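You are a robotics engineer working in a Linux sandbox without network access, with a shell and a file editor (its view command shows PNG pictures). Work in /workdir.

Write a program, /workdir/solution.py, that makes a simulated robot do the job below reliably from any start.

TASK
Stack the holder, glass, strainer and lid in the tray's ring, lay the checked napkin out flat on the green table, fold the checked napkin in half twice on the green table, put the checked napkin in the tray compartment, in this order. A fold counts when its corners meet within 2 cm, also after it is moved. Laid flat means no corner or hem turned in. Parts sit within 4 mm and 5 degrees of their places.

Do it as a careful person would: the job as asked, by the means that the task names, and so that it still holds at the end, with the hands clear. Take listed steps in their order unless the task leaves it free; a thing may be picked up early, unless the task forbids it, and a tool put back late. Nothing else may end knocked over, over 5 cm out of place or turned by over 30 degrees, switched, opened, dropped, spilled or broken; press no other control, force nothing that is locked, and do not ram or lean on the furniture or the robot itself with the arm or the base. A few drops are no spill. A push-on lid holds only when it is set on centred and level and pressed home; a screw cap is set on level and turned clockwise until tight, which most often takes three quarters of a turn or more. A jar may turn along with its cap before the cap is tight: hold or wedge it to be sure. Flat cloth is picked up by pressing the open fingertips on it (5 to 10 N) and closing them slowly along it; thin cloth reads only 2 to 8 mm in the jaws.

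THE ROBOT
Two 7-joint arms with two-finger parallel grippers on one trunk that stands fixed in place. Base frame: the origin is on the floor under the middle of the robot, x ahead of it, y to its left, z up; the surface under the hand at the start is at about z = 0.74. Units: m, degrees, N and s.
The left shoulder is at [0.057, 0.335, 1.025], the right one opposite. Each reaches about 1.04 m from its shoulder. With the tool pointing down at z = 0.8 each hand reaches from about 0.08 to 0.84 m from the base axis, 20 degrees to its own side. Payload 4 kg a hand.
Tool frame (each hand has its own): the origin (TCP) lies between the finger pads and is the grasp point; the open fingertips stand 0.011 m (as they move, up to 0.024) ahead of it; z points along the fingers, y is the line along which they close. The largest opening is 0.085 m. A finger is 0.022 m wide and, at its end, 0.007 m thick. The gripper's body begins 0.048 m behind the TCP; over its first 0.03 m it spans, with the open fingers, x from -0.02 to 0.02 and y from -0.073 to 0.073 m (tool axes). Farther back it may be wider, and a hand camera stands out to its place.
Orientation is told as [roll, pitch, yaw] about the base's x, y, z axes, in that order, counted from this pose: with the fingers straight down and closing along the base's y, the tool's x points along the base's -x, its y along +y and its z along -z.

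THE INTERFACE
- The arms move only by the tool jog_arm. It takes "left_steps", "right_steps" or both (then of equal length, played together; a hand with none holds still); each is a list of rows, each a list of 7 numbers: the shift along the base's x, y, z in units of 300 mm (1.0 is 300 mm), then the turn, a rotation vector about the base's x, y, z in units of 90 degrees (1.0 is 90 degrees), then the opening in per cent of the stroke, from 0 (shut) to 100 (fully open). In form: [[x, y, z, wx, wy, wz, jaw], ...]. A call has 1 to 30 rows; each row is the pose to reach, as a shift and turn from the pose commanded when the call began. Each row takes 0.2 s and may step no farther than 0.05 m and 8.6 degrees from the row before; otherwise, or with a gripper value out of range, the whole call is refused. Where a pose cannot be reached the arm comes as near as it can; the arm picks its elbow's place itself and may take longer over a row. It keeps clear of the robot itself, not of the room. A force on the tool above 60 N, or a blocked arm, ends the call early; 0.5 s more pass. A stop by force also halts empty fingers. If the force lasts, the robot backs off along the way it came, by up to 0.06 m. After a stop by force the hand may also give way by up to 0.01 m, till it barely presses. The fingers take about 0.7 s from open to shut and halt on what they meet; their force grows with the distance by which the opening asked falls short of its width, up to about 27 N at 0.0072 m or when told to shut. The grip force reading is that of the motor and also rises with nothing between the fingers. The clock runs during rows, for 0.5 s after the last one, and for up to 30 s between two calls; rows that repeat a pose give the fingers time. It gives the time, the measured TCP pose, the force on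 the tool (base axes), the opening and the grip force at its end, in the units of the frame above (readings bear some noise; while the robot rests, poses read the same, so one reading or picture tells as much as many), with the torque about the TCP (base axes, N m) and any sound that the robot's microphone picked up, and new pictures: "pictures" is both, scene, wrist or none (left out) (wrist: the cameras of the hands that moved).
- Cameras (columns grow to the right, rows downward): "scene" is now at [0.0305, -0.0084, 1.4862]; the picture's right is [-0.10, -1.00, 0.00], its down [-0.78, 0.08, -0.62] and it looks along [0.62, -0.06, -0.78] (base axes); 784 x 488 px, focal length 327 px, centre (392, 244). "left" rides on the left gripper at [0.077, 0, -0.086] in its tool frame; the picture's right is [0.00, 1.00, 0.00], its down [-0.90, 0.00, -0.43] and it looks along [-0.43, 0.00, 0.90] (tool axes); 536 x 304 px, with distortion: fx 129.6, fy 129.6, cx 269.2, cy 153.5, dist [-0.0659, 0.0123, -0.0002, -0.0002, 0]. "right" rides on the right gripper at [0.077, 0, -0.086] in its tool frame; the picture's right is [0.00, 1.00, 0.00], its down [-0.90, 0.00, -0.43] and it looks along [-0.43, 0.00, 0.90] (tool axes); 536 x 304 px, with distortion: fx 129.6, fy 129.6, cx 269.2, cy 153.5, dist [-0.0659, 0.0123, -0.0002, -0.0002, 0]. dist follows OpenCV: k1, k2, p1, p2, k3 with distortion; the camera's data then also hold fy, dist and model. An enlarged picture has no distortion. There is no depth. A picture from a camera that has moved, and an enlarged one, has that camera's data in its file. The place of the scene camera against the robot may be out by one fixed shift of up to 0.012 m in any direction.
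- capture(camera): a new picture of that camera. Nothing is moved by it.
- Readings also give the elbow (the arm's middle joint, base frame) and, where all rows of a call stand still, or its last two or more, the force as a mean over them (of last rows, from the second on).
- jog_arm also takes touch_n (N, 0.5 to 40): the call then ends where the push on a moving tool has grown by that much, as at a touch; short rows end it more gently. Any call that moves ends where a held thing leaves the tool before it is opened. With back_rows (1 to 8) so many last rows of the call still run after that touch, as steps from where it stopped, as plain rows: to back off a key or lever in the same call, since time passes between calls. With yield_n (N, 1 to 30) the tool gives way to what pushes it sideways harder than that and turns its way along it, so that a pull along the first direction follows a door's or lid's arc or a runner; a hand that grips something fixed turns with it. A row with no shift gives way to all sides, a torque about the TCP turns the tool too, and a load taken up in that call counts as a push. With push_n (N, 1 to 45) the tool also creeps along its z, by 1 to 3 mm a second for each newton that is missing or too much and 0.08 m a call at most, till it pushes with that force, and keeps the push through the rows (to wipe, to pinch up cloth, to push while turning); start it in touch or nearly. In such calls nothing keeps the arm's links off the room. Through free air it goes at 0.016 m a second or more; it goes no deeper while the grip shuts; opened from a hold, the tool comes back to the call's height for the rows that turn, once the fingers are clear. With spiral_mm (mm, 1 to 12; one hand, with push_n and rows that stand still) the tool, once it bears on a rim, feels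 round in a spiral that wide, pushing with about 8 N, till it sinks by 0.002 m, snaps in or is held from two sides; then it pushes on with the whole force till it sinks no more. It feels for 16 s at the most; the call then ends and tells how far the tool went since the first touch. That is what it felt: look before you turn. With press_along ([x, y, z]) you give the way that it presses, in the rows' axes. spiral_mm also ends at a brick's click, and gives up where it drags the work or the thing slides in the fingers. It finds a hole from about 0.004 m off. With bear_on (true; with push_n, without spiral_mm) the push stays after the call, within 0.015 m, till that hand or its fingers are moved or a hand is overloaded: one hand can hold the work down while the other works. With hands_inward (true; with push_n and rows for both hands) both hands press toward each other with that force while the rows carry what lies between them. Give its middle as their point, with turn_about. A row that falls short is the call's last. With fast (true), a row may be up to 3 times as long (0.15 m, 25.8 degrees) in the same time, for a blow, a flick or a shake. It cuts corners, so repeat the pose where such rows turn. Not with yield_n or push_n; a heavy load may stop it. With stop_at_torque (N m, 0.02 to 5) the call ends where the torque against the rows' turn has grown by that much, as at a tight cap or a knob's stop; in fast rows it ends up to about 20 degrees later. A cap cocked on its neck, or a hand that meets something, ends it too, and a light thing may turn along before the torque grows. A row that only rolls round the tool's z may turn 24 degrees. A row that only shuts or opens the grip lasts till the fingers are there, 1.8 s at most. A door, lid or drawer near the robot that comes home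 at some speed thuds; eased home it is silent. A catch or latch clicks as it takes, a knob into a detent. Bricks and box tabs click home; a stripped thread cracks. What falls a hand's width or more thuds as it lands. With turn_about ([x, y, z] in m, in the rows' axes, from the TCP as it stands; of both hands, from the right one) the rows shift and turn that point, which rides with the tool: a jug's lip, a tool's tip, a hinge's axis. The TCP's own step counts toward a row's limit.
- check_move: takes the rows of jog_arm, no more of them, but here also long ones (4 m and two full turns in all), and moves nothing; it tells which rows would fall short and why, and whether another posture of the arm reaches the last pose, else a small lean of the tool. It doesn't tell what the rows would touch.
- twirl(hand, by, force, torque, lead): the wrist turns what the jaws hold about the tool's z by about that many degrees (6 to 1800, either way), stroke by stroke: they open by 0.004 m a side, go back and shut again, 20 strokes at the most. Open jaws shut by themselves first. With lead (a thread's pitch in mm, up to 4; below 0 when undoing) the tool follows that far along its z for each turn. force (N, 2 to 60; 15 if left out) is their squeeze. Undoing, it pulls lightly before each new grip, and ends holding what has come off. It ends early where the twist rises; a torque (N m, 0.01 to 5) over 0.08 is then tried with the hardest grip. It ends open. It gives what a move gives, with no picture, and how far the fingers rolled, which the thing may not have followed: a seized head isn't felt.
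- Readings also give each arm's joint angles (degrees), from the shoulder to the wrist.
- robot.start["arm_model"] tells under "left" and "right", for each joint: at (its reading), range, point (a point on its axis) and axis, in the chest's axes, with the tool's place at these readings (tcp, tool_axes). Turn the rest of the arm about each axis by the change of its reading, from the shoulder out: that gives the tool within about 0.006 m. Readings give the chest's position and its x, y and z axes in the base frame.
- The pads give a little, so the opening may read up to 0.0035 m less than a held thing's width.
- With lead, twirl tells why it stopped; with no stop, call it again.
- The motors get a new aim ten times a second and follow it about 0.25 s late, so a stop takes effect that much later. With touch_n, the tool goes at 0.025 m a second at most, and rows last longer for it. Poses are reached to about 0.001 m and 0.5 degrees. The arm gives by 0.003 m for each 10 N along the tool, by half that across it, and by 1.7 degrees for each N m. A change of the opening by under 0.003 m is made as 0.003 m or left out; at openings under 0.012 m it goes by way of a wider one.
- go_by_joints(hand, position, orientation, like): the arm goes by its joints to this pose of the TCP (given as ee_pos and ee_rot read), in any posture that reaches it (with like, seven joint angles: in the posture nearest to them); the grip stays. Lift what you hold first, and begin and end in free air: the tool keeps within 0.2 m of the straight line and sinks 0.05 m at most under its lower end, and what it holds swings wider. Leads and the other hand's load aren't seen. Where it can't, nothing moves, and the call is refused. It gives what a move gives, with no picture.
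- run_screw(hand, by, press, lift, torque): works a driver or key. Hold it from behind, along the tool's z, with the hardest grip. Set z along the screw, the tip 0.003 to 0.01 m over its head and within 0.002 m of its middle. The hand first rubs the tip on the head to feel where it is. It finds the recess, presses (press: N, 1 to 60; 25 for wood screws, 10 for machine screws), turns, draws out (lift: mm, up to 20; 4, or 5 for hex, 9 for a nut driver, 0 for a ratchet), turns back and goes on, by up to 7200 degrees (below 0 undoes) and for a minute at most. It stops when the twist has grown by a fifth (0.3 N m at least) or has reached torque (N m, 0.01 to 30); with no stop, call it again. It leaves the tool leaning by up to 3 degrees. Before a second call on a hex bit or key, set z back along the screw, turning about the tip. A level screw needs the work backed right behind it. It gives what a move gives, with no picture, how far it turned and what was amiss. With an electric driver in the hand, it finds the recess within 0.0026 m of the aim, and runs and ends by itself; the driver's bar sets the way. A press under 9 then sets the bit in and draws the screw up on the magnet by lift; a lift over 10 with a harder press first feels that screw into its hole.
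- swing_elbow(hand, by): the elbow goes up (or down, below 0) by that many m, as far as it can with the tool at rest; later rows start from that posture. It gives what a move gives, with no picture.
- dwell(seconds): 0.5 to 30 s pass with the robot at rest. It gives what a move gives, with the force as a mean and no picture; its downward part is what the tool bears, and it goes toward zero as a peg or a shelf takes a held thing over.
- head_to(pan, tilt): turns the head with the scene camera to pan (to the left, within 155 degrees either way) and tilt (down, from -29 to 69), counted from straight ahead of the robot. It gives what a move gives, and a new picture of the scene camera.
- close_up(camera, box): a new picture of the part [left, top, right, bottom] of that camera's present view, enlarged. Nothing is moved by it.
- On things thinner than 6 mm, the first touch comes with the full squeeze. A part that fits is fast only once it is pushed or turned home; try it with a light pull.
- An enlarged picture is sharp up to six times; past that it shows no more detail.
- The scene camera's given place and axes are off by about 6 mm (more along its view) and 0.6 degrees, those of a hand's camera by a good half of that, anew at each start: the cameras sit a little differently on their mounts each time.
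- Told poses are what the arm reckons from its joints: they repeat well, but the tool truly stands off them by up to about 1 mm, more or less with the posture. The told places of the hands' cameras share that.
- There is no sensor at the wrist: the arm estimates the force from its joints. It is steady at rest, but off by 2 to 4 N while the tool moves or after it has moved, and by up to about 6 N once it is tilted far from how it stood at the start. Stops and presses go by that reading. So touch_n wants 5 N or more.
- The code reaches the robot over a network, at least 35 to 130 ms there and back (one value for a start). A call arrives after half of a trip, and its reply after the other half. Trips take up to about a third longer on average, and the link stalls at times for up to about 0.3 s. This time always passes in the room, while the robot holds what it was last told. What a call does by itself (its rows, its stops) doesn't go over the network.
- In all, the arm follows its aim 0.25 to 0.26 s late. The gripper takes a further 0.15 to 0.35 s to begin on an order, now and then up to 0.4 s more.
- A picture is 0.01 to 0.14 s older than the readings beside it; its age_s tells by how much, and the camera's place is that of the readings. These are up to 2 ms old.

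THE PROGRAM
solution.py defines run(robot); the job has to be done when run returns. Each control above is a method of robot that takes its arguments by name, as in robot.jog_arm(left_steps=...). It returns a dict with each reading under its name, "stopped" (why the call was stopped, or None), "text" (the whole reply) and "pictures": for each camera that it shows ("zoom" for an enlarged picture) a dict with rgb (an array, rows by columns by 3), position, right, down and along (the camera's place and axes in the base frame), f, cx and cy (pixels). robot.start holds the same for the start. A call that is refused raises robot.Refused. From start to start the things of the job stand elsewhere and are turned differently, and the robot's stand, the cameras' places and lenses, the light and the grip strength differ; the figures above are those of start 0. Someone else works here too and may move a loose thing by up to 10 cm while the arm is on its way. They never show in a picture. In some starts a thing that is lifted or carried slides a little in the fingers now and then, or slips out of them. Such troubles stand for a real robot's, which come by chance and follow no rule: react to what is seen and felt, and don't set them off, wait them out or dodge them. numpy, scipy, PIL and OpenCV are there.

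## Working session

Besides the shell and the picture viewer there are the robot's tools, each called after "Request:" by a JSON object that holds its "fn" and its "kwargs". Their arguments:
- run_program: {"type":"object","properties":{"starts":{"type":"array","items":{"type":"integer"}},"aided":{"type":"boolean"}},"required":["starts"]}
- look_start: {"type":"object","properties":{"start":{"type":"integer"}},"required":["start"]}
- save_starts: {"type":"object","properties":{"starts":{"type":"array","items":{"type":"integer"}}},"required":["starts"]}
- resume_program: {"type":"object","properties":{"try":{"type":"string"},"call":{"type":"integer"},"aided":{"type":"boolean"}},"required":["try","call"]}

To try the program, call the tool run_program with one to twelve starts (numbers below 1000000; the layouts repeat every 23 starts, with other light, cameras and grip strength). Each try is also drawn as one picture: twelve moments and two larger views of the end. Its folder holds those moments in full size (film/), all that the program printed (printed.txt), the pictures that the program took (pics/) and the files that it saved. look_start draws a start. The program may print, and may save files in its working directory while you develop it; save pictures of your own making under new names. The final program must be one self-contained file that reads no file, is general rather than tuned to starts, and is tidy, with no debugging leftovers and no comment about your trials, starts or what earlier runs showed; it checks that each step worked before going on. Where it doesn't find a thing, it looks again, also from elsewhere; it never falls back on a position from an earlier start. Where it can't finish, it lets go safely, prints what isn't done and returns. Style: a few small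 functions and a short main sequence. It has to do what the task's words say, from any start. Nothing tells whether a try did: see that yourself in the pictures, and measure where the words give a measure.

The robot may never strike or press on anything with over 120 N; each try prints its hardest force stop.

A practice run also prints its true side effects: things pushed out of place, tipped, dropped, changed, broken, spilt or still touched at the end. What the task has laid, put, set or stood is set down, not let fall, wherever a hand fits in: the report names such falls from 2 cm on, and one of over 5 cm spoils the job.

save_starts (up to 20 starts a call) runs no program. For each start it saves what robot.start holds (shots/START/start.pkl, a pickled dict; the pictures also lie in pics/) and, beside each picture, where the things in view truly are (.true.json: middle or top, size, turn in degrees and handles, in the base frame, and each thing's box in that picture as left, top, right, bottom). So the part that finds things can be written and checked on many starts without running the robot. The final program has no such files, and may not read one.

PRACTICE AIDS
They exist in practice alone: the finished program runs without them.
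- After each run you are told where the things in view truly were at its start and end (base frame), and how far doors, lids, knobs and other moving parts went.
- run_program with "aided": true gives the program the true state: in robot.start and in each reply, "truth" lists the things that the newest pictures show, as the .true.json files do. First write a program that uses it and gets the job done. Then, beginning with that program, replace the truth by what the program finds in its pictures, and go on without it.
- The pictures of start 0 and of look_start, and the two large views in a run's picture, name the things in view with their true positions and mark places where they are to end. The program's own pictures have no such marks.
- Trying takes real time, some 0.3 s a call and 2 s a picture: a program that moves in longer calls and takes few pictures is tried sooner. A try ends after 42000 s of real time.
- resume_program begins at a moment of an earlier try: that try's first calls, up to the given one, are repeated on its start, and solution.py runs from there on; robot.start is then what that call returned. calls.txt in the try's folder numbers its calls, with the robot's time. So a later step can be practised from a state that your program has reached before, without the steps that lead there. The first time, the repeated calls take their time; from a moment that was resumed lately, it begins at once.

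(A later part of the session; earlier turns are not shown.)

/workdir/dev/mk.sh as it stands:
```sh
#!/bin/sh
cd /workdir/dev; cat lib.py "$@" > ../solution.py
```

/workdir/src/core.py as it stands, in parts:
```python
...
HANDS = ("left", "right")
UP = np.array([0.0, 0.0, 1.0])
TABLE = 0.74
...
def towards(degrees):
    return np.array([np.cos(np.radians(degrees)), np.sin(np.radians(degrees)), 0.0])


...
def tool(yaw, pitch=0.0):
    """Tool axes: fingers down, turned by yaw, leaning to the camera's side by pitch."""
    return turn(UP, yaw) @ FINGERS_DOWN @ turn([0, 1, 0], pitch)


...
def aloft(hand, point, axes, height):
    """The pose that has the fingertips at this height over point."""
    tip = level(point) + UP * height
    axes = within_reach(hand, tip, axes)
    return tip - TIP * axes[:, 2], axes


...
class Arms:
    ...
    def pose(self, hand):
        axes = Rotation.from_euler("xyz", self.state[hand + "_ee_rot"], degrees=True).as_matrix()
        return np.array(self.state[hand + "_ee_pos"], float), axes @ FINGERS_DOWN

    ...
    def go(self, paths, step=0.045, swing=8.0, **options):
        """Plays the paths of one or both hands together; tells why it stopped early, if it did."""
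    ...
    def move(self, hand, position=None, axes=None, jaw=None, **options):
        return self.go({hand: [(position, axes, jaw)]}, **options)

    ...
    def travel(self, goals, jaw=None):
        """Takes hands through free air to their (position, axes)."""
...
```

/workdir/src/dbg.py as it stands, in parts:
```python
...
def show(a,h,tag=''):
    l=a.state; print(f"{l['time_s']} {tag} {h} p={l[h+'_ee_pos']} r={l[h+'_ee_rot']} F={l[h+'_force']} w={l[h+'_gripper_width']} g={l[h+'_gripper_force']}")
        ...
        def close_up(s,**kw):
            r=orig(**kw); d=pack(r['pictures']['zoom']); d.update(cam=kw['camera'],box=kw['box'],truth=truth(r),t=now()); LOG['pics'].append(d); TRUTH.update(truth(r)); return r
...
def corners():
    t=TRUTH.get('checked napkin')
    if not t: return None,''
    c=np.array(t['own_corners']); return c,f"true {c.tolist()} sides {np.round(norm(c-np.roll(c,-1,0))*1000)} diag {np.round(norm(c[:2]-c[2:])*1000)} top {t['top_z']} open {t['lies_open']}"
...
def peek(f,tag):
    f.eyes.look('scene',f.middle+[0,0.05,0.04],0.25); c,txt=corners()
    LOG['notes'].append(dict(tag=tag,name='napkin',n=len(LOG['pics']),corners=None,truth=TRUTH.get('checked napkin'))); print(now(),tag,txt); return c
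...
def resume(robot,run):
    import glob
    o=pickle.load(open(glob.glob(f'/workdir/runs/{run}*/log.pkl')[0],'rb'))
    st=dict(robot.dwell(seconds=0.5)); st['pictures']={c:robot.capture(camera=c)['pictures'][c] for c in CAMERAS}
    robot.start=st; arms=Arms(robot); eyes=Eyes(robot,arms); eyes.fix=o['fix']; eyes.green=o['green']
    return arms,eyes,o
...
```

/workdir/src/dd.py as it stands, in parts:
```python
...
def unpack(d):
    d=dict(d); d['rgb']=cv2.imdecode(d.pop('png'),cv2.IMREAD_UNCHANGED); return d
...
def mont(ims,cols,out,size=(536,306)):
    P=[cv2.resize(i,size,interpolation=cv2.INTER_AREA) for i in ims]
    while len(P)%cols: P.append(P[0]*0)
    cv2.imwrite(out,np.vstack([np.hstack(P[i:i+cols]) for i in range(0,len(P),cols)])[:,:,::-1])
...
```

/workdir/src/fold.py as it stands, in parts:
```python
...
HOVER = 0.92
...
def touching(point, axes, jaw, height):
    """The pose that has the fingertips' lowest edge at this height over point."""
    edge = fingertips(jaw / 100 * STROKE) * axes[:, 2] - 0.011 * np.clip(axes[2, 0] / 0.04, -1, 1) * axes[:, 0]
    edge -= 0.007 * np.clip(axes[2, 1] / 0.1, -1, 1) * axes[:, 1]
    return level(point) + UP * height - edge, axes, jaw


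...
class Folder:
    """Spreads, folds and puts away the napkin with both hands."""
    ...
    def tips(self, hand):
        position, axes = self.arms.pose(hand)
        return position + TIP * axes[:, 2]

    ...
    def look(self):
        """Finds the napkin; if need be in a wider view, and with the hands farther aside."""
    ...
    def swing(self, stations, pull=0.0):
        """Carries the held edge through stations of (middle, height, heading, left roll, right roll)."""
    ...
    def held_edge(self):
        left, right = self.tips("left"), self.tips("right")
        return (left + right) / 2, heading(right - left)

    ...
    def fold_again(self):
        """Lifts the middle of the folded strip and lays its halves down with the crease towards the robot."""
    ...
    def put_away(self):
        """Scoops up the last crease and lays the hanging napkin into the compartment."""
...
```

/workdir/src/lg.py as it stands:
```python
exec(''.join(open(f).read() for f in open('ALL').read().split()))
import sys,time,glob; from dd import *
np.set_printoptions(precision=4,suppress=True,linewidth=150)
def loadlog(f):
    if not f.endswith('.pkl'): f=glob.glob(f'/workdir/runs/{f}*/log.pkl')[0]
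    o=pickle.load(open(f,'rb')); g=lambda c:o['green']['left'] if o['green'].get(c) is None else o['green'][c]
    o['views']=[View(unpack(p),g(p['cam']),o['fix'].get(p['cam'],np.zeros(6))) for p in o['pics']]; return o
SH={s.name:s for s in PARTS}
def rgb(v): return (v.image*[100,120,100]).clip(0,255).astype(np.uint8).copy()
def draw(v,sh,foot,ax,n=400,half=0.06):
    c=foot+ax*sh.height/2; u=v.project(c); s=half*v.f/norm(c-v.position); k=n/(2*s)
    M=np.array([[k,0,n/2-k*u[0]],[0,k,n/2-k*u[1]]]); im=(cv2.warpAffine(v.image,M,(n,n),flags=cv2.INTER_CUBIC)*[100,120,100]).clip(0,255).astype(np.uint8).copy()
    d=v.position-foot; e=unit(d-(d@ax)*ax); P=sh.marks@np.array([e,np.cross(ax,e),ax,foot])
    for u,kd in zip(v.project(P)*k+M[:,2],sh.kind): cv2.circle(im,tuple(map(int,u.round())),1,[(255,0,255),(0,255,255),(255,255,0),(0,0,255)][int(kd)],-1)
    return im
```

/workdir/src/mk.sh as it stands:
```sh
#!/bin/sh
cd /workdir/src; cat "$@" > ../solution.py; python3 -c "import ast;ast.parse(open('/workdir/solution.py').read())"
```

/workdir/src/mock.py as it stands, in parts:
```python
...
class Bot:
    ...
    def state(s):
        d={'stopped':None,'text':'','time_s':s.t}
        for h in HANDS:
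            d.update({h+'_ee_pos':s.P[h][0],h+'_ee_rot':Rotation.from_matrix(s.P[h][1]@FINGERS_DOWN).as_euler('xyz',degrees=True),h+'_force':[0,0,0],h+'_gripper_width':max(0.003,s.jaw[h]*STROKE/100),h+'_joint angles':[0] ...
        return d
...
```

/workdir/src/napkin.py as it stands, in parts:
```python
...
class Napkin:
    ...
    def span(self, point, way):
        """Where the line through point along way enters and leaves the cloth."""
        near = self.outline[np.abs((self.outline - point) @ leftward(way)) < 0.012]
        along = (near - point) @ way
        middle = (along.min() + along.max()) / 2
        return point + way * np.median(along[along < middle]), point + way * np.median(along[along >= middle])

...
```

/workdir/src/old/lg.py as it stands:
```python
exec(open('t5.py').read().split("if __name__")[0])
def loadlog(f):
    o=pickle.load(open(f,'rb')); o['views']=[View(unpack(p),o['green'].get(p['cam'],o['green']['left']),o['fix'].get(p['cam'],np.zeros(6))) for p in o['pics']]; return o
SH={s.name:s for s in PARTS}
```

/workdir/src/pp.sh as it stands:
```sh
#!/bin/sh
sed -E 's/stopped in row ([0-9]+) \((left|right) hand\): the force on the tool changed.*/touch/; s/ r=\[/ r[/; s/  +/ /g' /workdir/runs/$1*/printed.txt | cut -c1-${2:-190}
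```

```bash
cd /workdir/src; ./pp.sh 035_start70 220
```

```text
32.9 tray [0.5297 0.1951 0.133 ] {'scene': [6.5, -3.6, 2.8, -6.2, -3.9, 4.4], 'left': [6.3, -2.1, 1.1, 5.6, 1.5, 7.0], 'right': [-3.1, -2.5, -0.5, 2.8, 2.5, -1.5]} [0.53, 0.195, 0.75]
38.6 measure ring mid [0.6397 0.1954 0.749 ] tilt 0.0 sc 0.73 off [-0.1 0.1 -0. ] | true ([0.53, 0.195, 0.75], 0, -90.0)
front 0.3220000000000002 left 0.07675925837901225
44.0 look true [[0.485, 0.031, 0.741], [0.366, -0.135, 0.741], [0.649, -0.214, 0.741], [0.757, -0.072, 0.741]] sides [204. 294. 178. 291.] diag [295. 396.] top 0.779 open 0.57
 seen share 0.567 err [[2, -1], [2, -2], [10, -17], [-1, 0]] checks [6.99, 10.63, 6.01, 10.24] sharp [8.4, 9.8, 4.6, 9.0]
58.3 look true [[0.35, 0.039, 0.741], [0.342, -0.276, 0.741], [0.644, -0.227, 0.741], [0.662, 0.037, 0.741]] sides [315. 306. 265. 312.] diag [396. 448.] top 0.756 open 0.95
 seen share 0.948 err [[1, -4], [2, -2], [16, -15], [-2, 0]] checks [10.6, 10.66, 9.83, 10.55] sharp [7.8, 9.7, 5.9, 8.8]
70.2 look true [[0.351, 0.039, 0.741], [0.342, -0.276, 0.741], [0.653, -0.247, 0.741], [0.648, 0.027, 0.741]] sides [315. 312. 274. 297.] diag [416. 431.] top 0.761 open 0.9
 seen share 0.917 err [[-1, -4], [2, -2], [1, -2], [-3, 0]] checks [10.6, 10.7, 9.62, 10.5] sharp [7.8, 9.6, 8.7, 8.5]
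80.9 look true [[0.364, 0.032, 0.741], [0.355, -0.277, 0.742], [0.672, -0.277, 0.741], [0.677, 0.036, 0.741]] sides [309. 317. 313. 313.] diag [436. 449.] top 0.744 open 0.97
 seen share 0.980 err [[0, -2], [3, -1], [1, -3], [-1, 1]] checks [10.59, 10.61, 10.78, 10.57] sharp [8.4, 9.2, 9.7, 8.9]
80.9 == lay_flat done; real 304
84.4 sight -0.25902009463949827 shift [[1.2, 0.8], [-2.6, 0.7]] ends [[0.5201, 0.0311], [0.508, -0.2825]]
90.1 pinch True [(0.0019, 20.2, 8.6), (0.0019, 29.9, 8.1)] drift [1.4, 2.5]
90.1 pinched true [[0.384, 0.039, 0.741], [0.371, -0.279, 0.741], [0.654, -0.284, 0.741], [0.66, 0.032, 0.741]] sides [318. 283. 316. 276.] diag [421. 425.] top 0.758 open 0.89
 along [[-138.0, -138.0, 145.0, 138.0], [-139.0, -140.0, 143.0, 137.0]]
93.0 hang true [[0.527, 0.032, 0.77], [0.505, -0.276, 0.77], [0.51, -0.27, 0.764], [0.527, 0.031, 0.766]] sides [309. 10. 301. 4.] diag [303. 308.] top 0.921 open 0.09
106.8 look true [[0.344, -0.264, 0.742], [0.661, -0.265, 0.742], [0.658, -0.261, 0.741], [0.343, -0.265, 0.741]] sides [317. 5. 315. 2.] diag [314. 318.] top 0.755 open 0.51
 seen [[0.353, -0.114], [0.345, -0.266], [0.663, -0.265], [0.669, -0.114]] share 0.492 err checks [5.23, 10.71, 5.21, 10.77] sharp [7.4, 9.0, 9.4, 11.1]
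106.8 == fold_once done; real 497
111.8 sight -0.20748524858658512 shift [[1.0, 1.8], [-3.1, -0.2]] ends [[0.5048, -0.111], [0.5011, -0.2702]]
 stagger [4. 5.8]
120.5 pinch False [(0.0251, 0.0, 0.4), (0.0258, 0.0, 1.0)] drift [-0.8, -0.6]
120.5 pinched true [[0.352, -0.263, 0.741], [0.642, -0.272, 0.742], [0.64, -0.267, 0.741], [0.349, -0.26, 0.741]] sides [290. 5. 291. 4.] diag [288. 293.] top 0.76 open 0.47
 along [[-148.0, 142.0, 140.0, -151.0], [-149.0, 142.0, 139.0, -152.0]]
126.0 look true [[0.352, -0.263, 0.741], [0.642, -0.272, 0.742], [0.64, -0.267, 0.741], [0.349, -0.26, 0.741]] sides [290. 5. 291. 4.] diag [288. 293.] top 0.76 open 0.47
 seen [[0.365, -0.112], [0.355, -0.264], [0.645, -0.273], [0.659, -0.117]] share 0.460 err checks [5.19, 9.6, 5.3, 9.69] sharp [7.2, 6.6, 9.4, 10.8]
131.1 sight -0.20748524858658512 shift [[4.3, 2.6], [-3.1, 3.1]] ends [[0.5267, -0.1105], [0.5166, -0.2657]]
 stagger [1.4 4.7]
137.0 STOP stopped in row 2 (left hand): the held thing left the tool; the commanded pose is now the measured one
137.0 ! stopped in row 2 (left hand): the held thing left the tool; the commanded pose is now the measured one
TROUBLE what the hand held has slipped out
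real 689.7012119293213
```

```bash
cd /workdir/src; cat ../runs/035_start70/calls.txt | awk '{printf "%s:%s:%s ", $1,$2,substr($4,1,5)}'; python3 - <<'EOF'
exec(open('lg.py').read())
o=loadlog('035_start70')
print([(k,p['cam'],p['t']) for k,p in enumerate(o['pics'])])
mont([unpack(p)['rgb'] for p in o['pics'][:16]],4,'/tmp/a.png',(490,305))
mont([unpack(p)['rgb'] for p in o['pics'] if p['t']>80],4,'/tmp/b.png',(490,305))
EOF
```

```text
1:0.1:close 2:0.6:close 3:5.2:jog_a 4:8.7:jog_a 5:8.8:close 6:9.3:close 7:14.2:jog_a 8:15.4:jog_a 9:16.7:head_ 10:16.8:close 11:17.2:close 12:20.2:jog_a 13:20.3:close 14:20.8:close 15:26.4:jog_a 16:27.6:jog_a 17:29.0:head_ 18:29.1:close 19:29.5:close 20:32.9:jog_a 21:33.0:close 22:33.5:close 23:33.8:close 24:33.9:close 25:38.6:jog_a 26:38.7:close 27:40.6:jog_a 28:41.4:jog_a 29:44.0:jog_a 30:44.1:close 31:44.3:close 32:47.3:jog_a 33:48.5:jog_a 34:48.6:close 35:49.8:jog_a 36:51.1:jog_a 37:53.7:jog_a 38:56.1:jog_a 39:58.3:jog_a 40:58.4:close 41:58.5:close 42:61.3:jog_a 43:63.3:jog_a 44:63.4:close 45:64.4:jog_a 46:65.6:jog_a 47:66.8:jog_a 48:68.2:jog_a 49:70.2:jog_a 50:70.3:close 51:70.5:close 52:72.5:jog_a 53:73.8:jog_a 54:73.9:close 55:74.9:jog_a 56:76.1:jog_a 57:77.3:jog_a 58:78.7:jog_a 59:80.9:jog_a 60:81.0:close 61:81.2:close 62:83.0:jog_a 63:84.4:jog_a 64:84.5:close 65:84.6:close 66:84.7:close 67:85.9:jog_a 68:86.0:close 69:87.0:jog_a 70:88.6:jog_a 71:90.1:jog_a 72:90.2:close 73:90.3:close 74:90.4:close 75:93.0:jog_a 76:93.1:close 77:99.1:jog_a 78:100.7:jog_a 79:102.7:jog_a 80:106.8:jog_a 81:106.9:close 82:107.1:close 83:109.9:jog_a 84:111.8:jog_a 85:111.9:close 86:112.0:close 87:113.6:jog_a 88:113.7:close 89:115.5:jog_a 90:117.2:jog_a 91:118.7:jog_a 92:120.5:jog_a 93:120.6:close 94:120.7:close 95:120.8:close 96:123.0:jog_a 97:126.0:jog_a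 98:126.1:close 99:126.2:close 100:129.0:jog_a 101:131.1:jog_a 102:131.2:close 103:131.3:close 104:132.1:jog_a 105:132.2:close 106:133.2:jog_a 107:135.0:jog_a 108:137.0:jog_a [(0, 'scene', 0.0), (1, 'scene', 0.0), (2, 'left', 8.7), (3, 'right', 8.7), (4, 'scene', 16.7), (5, 'scene', 16.7), (6, 'left', 20.2), (7, 'right', 20.2), (8, 'scene', 29.0), (9, 'scene', 29.0), (10, 'left', 32.9), (11, 'right', 32.9), (12, 'left', 32.9), (13, 'left', 32.9), (14, 'left', 38.6), (15, 'scene', 44.0), (16, 'scene', 44.0), (17, 'scene', 48.5), (18, 'scene', 58.3), (19, 'scene', 58.3), (20, 'scene', 63.3), (21, 'scene', 70.2), (22, 'scene', 70.2), (23, 'scene', 73.8), (24, 'scene', 80.9), (25, 'scene', 80.9), (26, 'left', 84.4), (27, 'right', 84.4), (28, 'right', 84.4), (29, 'scene', 85.9), (30, 'left', 90.1), (31, 'right', 90.1), (32, 'scene', 90.1), (33, 'scene', 93.0), (34, 'scene', 106.8), (35, 'scene', 106.8), (36, 'left', 111.8), (37, 'right', 111.8), (38, 'scene', 113.6), (39, 'left', 120.5), (40, 'right', 120.5), (41, 'scene', 120.5), (42, 'scene', 126.0), (43, 'scene', 126.0), (44, 'left', 131.1), (45, 'right', 131.1), (46, 'scene', 132.1)]
```

View /tmp/a.png

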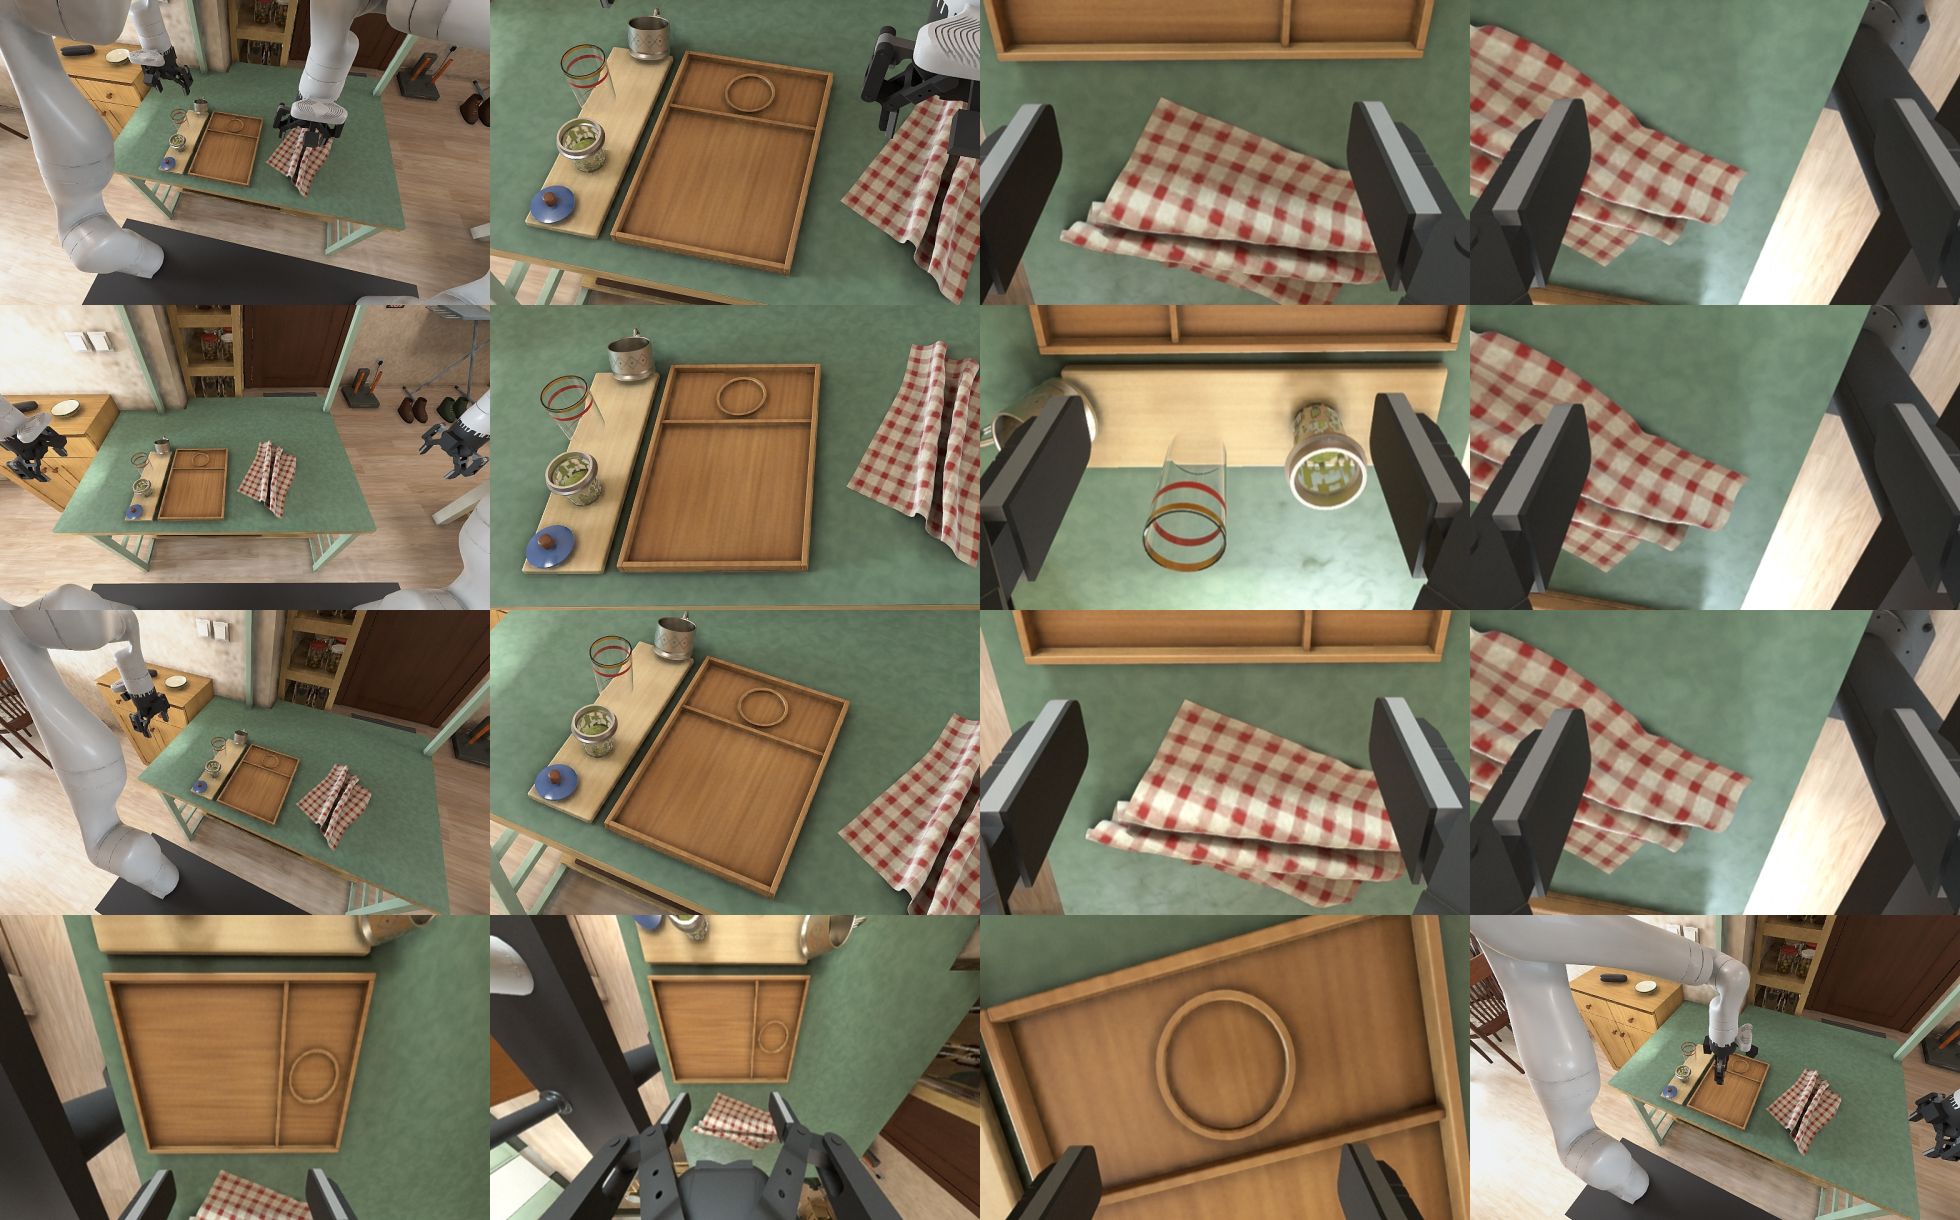

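View /tmp/b.png

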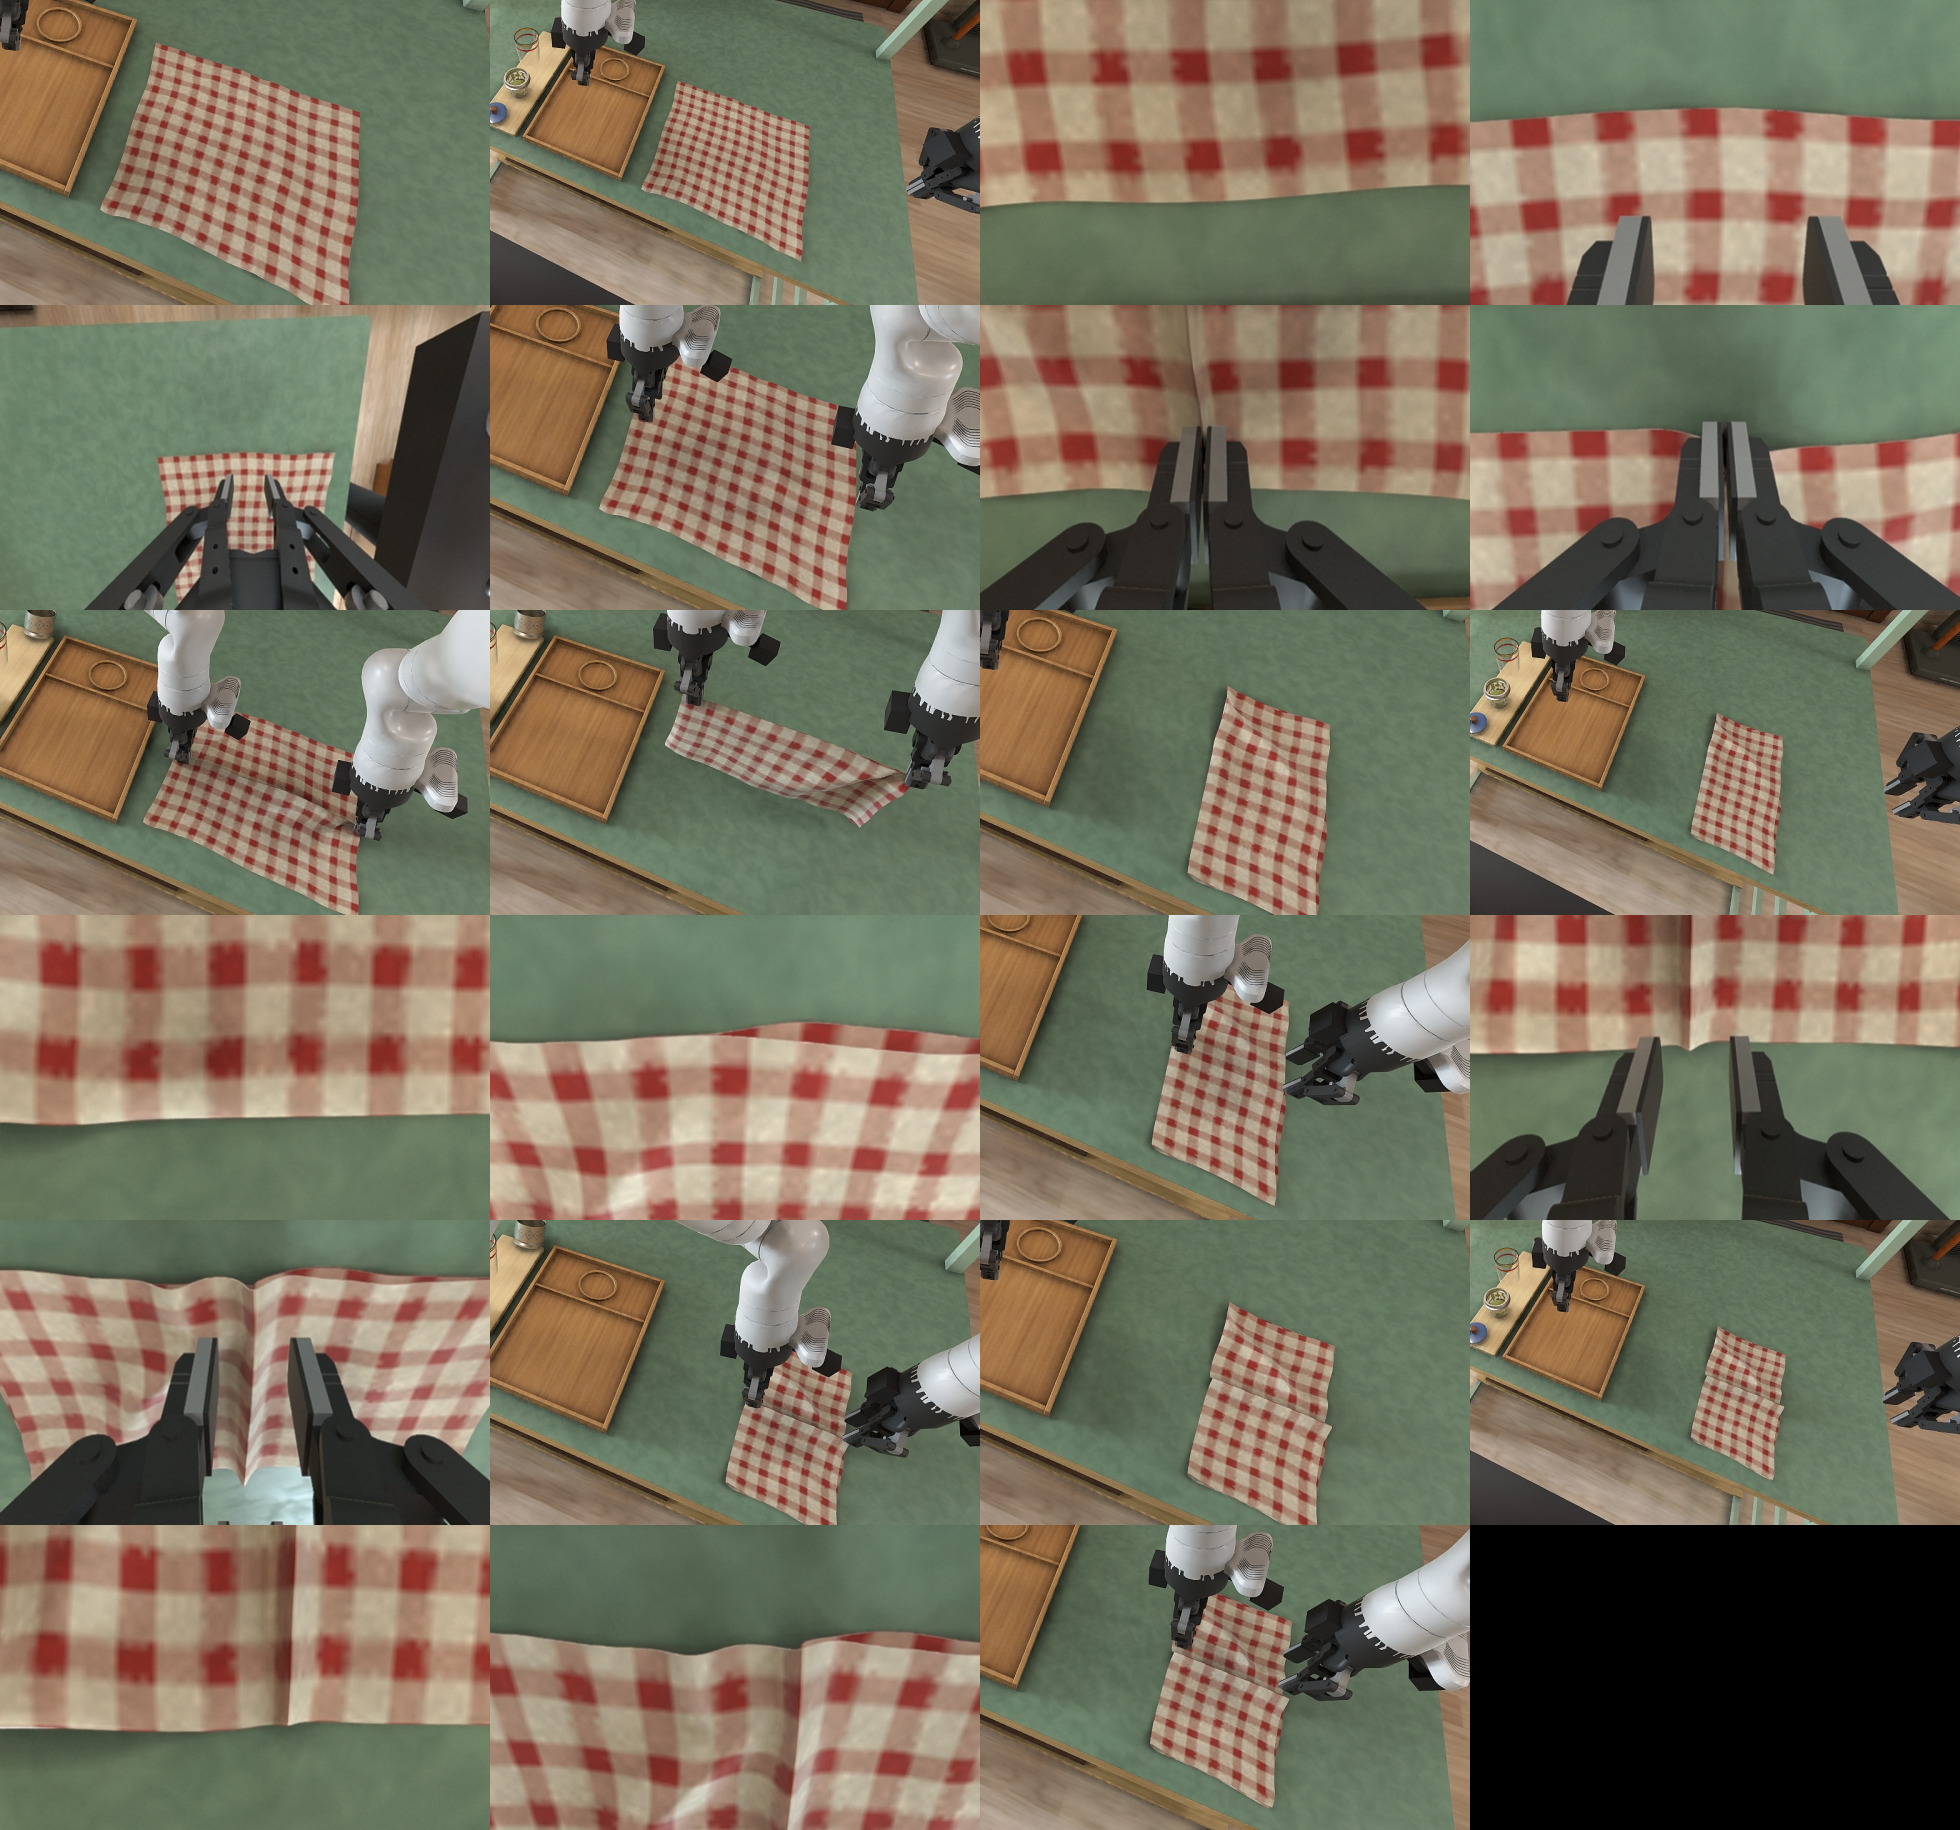

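```bash
cd /workdir/src; cat >> dbg.py <<'EOF'
def folder(robot,run,look=True):
    arms,eyes,o=resume(robot,run); sb=Folder.stand_back; Folder.stand_back=lambda s:None
    tf=table_front; globals()['table_front']=lambda v,t:round((t[0]-0.205)/0.025)*0.025-0.002
    f=Folder(arms,eyes,o['tray']); Folder.stand_back=sb; f.marks=o['marks']
    if look: f.look()
    return f
EOF
cat > x7.py <<'EOF'
def dev(robot):
    for h in HANDS: print(h,robot.start[h+'_gripper_width'],robot.start[h+'_gripper_force'],robot.start[h+'_force'])
    f=folder(robot,'035',False); f.arms.jaw=dict.fromkeys(HANDS,0); f.pitches=(14,-12)
    for h in HANDS: f.eyes.look(h); robot.close_up(camera=h,box=[200,130,340,230])
    c=peek(f,'pinched'); print(c[:,0]-f.tips('right')[0])
    def take(*a):
        middle, way = f.held_edge()
        f.swing([(middle, height, way, 0, 0) for height in (0.03, 0.175)], pull=0.003)
        for h in HANDS: show(f.arms,h,'hang')
        return True
    f.take_across=take; f.napkin=type('N',(),dict(span=lambda *a:0,halfway=lambda *a:0,corners=np.eye(4)[:,:3]))()
    f.fold_again(); f.put_away()
EOF
./mk.sh $(cat ALL) dbg.py x7.py
```

```text
(no output)
```

Request:
{"fn": "resume_program", "kwargs": {"try": "035_start70", "call": 91, "aided": true}}

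```text
start 70: the program ran to its end; ended at 159 s after 32 calls; force stops 0; side effects: none; picture: runs/036_start70/film.png
truly, at the start (base frame, m): glass holder middle [0.712, 0.372, 0.774], turned 6.0 degrees; tea glass middle [0.578, 0.415, 0.795], turned -13.0 degrees; tea strainer middle [0.47, 0.384, 0.783], turned -90.0 degrees; strainer lid middle [0.389, 0.403, 0.766], turned 74.0 degrees; checked napkin middle [0.562, -0.107, 0.751], its own corners [[0.485, 0.031, 0.741], [0.366, -0.135, 0.741], [0.649, -0.214, 0.741], [0.757, -0.072, 0.741]], 57% lying open; green table top [0.665, 0.11, 0.74], turned -90.0 degrees; tray compartment top [0.478, 0.195, 0.746], turned -90.0 degrees; narrow board middle [0.525, 0.384, 0.746], turned -90.0 degrees; tea tray middle [0.53, 0.195, 0.75], turned -90.0 degrees
truly, at the end (base frame, m): glass holder middle [0.712, 0.372, 0.774], turned 6.0 degrees; tea glass middle [0.578, 0.415, 0.795], turned -13.0 degrees; tea strainer middle [0.47, 0.384, 0.783], turned -90.0 degrees; strainer lid middle [0.389, 0.403, 0.766], turned 74.0 degrees; checked napkin middle [0.472, 0.198, 0.748], its own corners [[0.553, 0.121, 0.747], [0.546, 0.123, 0.749], [0.556, 0.147, 0.75], [0.558, 0.126, 0.747]], 27% lying open; green table top [0.665, 0.11, 0.74], turned -90.0 degrees; tray compartment top [0.477, 0.195, 0.746], turned -90.0 degrees; narrow board middle [0.525, 0.384, 0.746], turned -90.0 degrees; tea tray middle [0.53, 0.195, 0.75], turned -90.0 degrees
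left 0.0023 30.3 [2.7, -0.6, 9.3]
right 0.003 6.0 [0.4, 1.5, 9.4]
front 0.323 left 0.07675925837901225
119.9 pinched true [[0.363, -0.269, 0.741], [0.644, -0.265, 0.742], [0.642, -0.259, 0.741], [0.359, -0.266, 0.741]] sides [281.   6. 283.   5.] diag [279. 285.] top 0.763 open 0.46
[-0.1394  0.1416  0.1396 -0.1434]
122.7 hang true [[0.493, -0.276, 0.772], [0.507, -0.272, 0.774], [0.511, -0.25, 0.766], [0.502, -0.267, 0.763]] sides [15. 24. 19. 16.] diag [32. 13.] top 0.93 open 0.06
122.7 hang left p=[0.5034, -0.113, 0.9327] r=[0.2, 13.7, 88.3] F=[0.7, -2.9, -0.1] w=0.0023 g=30.0
122.7 hang right p=[0.5, -0.2626, 0.9357] r=[0.2, -11.9, 88.3] F=[2.1, 2.9, 0.9] w=0.0027 g=5.9
134.1 look true [[0.615, -0.27, 0.741], [0.626, -0.266, 0.742], [0.63, -0.25, 0.744], [0.632, -0.262, 0.741]] sides [12. 17. 13. 19.] diag [25.  7.] top 0.757 open 0.27
      seen [[0.478, -0.115], [0.482, -0.277], [0.632, -0.264], [0.641, -0.113]] share 0.251 err  checks [5.53, 5.14, 5.17, 5.49] sharp [9.1, 9.4, 7.9, 10.2]
134.1 == fold_again done; real 223
144.8 pinch True [(0.011, 30.0, 10.4), (0.0046, 29.7, 9.3)] drift [20.4, 22.1]
144.8 pinched true [[0.62, -0.273, 0.741], [0.631, -0.268, 0.742], [0.635, -0.252, 0.743], [0.637, -0.265, 0.741]] sides [12. 17. 13. 19.] diag [26.  7.] top 0.76 open 0.23
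      along [[116.0, 128.0, 132.0, 134.0], [115.0, 126.0, 130.0, 132.0]]
158.5 look true [[0.553, 0.121, 0.747], [0.546, 0.123, 0.749], [0.556, 0.147, 0.75], [0.558, 0.126, 0.747]] sides [ 8. 26. 21.  7.] diag [26. 13.] top 0.761 open 0.27
      seen [[0.389, 0.27], [0.394, 0.118], [0.549, 0.12], [0.545, 0.287]] share 0.258 err  checks [5.26, 5.36, 5.67, 5.29] sharp [8.6, 7.0, 7.4, 8.8]
158.5 == put_away done; real 533
real 533.0616598129272
```

```bash
cd /workdir/src
cat > x8.py <<'EOF'
def dev(robot):
    f=folder(robot,'035'); A=f.arms; n=f.napkin; Y=towards(90)
    p=n.span(n.centre,Y)[1]; print('crease',p); ax=tool(-270,10); c0,_=corners()
    def rep(tag):
        nonlocal c0,p
        A.move('left',A.pose('left')[0]+0.03*UP); f.eyes.look('scene',p,0.2); c,_=corners()
        print(tag,'dy',np.round((c-c0)[:,1]*1000),'dx',np.round((c-c0)[:,0]*1000),'stagger near/far',np.round(np.array([c[0,1]-c[3,1],c[1,1]-c[2,1]])*1000),'top',TRUTH['checked napkin']['top_z'])
        p=p+Y*(c-c0)[:,1].mean(); c0=c
    A.travel({'left':aloft('left',p,ax,HOVER)},jaw=50)
    for h in (0.007,0.005):
        A.go({'left':[touching(p-0.04*Y,ax,50,0.78),touching(p-0.04*Y,ax,50,TABLE+h)]},step=0.02); A.go({'left':[touching(p-0.008*Y,ax,50,TABLE+h)]},step=0.008); rep(f'sweep {h} F={A.state["left_force"]}')
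    for jaw,inside,force in ((50,0.025,6),(0,0.025,6),(0,0.025,14),(0,0.06,6)):
        A.go({'left':[touching(p-inside*Y,ax,jaw,0.78)]*3}); off=max(0,A.state['left_force'][2]); A.go({'left':[touching(p-inside*Y,ax,jaw,TABLE+0.005)]},step=0.02)
        o=dict(push_n=force+off,press_along=[0,0,-1]); A.go({'left':[()]*3},**o); A.go({'left':[(A.pose('left')[0]+0.025*Y,)]},step=0.008,**o); rep(f'drag {jaw} {inside} {force}')
    f.look()
EOF
./mk.sh $(cat ALL) dbg.py x8.py
```

```text
(no output)
```

Request:
{"fn": "resume_program", "kwargs": {"try": "035_start70", "call": 82, "aided": true}}

```text
start 70: the program ran to its end; ended at 150 s after 43 calls; force stops 0; side effects: none; picture: runs/037_start70/film.png
truly, at the start (base frame, m): glass holder middle [0.712, 0.372, 0.774], turned 6.0 degrees; tea glass middle [0.578, 0.415, 0.795], turned -13.0 degrees; tea strainer middle [0.47, 0.384, 0.783], turned -90.0 degrees; strainer lid middle [0.389, 0.403, 0.766], turned 74.0 degrees; checked napkin middle [0.562, -0.107, 0.751], its own corners [[0.485, 0.031, 0.741], [0.366, -0.135, 0.741], [0.649, -0.214, 0.741], [0.757, -0.072, 0.741]], 57% lying open; green table top [0.665, 0.11, 0.74], turned -90.0 degrees; tray compartment top [0.478, 0.195, 0.746], turned -90.0 degrees; narrow board middle [0.525, 0.384, 0.746], turned -90.0 degrees; tea tray middle [0.53, 0.195, 0.75], turned -90.0 degrees
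truly, at the end (base frame, m): glass holder middle [0.712, 0.372, 0.774], turned 6.0 degrees; tea glass middle [0.578, 0.415, 0.795], turned -13.0 degrees; tea strainer middle [0.47, 0.384, 0.783], turned -90.0 degrees; strainer lid middle [0.389, 0.403, 0.766], turned 74.0 degrees; checked napkin middle [0.507, -0.09, 0.741], its own corners [[0.356, -0.173, 0.742], [0.663, -0.159, 0.742], [0.662, -0.156, 0.741], [0.355, -0.176, 0.741]], 51% lying open; green table top [0.665, 0.11, 0.74], turned -90.0 degrees; tray compartment top [0.478, 0.195, 0.746], turned -90.0 degrees; tea tray middle [0.53, 0.195, 0.75], turned -90.0 degrees; narrow board middle [0.525, 0.384, 0.746], turned -90.0 degrees
front 0.323 left 0.07675925837901225
108.2 look true [[0.344, -0.264, 0.742], [0.661, -0.265, 0.742], [0.658, -0.261, 0.741], [0.343, -0.265, 0.741]] sides [317.   5. 315.   2.] diag [314. 318.] top 0.755 open 0.51
      seen [[0.354, -0.114], [0.346, -0.266], [0.664, -0.264], [0.669, -0.113]] share 0.492 err  checks [5.19, 10.75, 5.21, 10.73] sharp [7.3, 8.9, 8.9, 10.9]
crease [ 0.5081 -0.1125  0.741 ]
sweep 0.007 F=[1.0, -0.3, 1.6] dy [0. 2. 2. 0.] dx [ 2. -1. -1.  2.] stagger near/far [ 1. -4.] top 0.754
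sweep 0.005 F=[0.1, 0.5, 0.1] dy [4. 7. 7. 3.] dx [3. 1. 1. 3.] stagger near/far [ 2. -4.] top 0.754
drag 50 0.025 6 dy [21. 25. 24. 20.] dx [ 3. -1.  1.  2.] stagger near/far [ 3. -3.] top 0.754
drag 0 0.025 6 dy [21. 23. 24. 21.] dx [2. 2. 1. 2.] stagger near/far [ 3. -4.] top 0.753
drag 0 0.025 14 dy [22. 26. 25. 22.] dx [1. 1. 2. 1.] stagger near/far [ 3. -3.] top 0.753
drag 0 0.06 6 dy [23. 23. 23. 23.] dx [1. 0. 0. 2.] stagger near/far [ 3. -3.] top 0.753
150.0 look true [[0.356, -0.173, 0.742], [0.663, -0.159, 0.742], [0.662, -0.156, 0.741], [0.355, -0.176, 0.741]] sides [307.   3. 308.   3.] diag [306. 308.] top 0.753 open 0.51
      seen [[0.347, -0.022], [0.356, -0.177], [0.666, -0.159], [0.67, -0.003]] share 0.495 err  checks [5.33, 10.72, 5.28, 10.93] sharp [9.2, 10.0, 9.6, 10.8]
real 380.5729157924652
```

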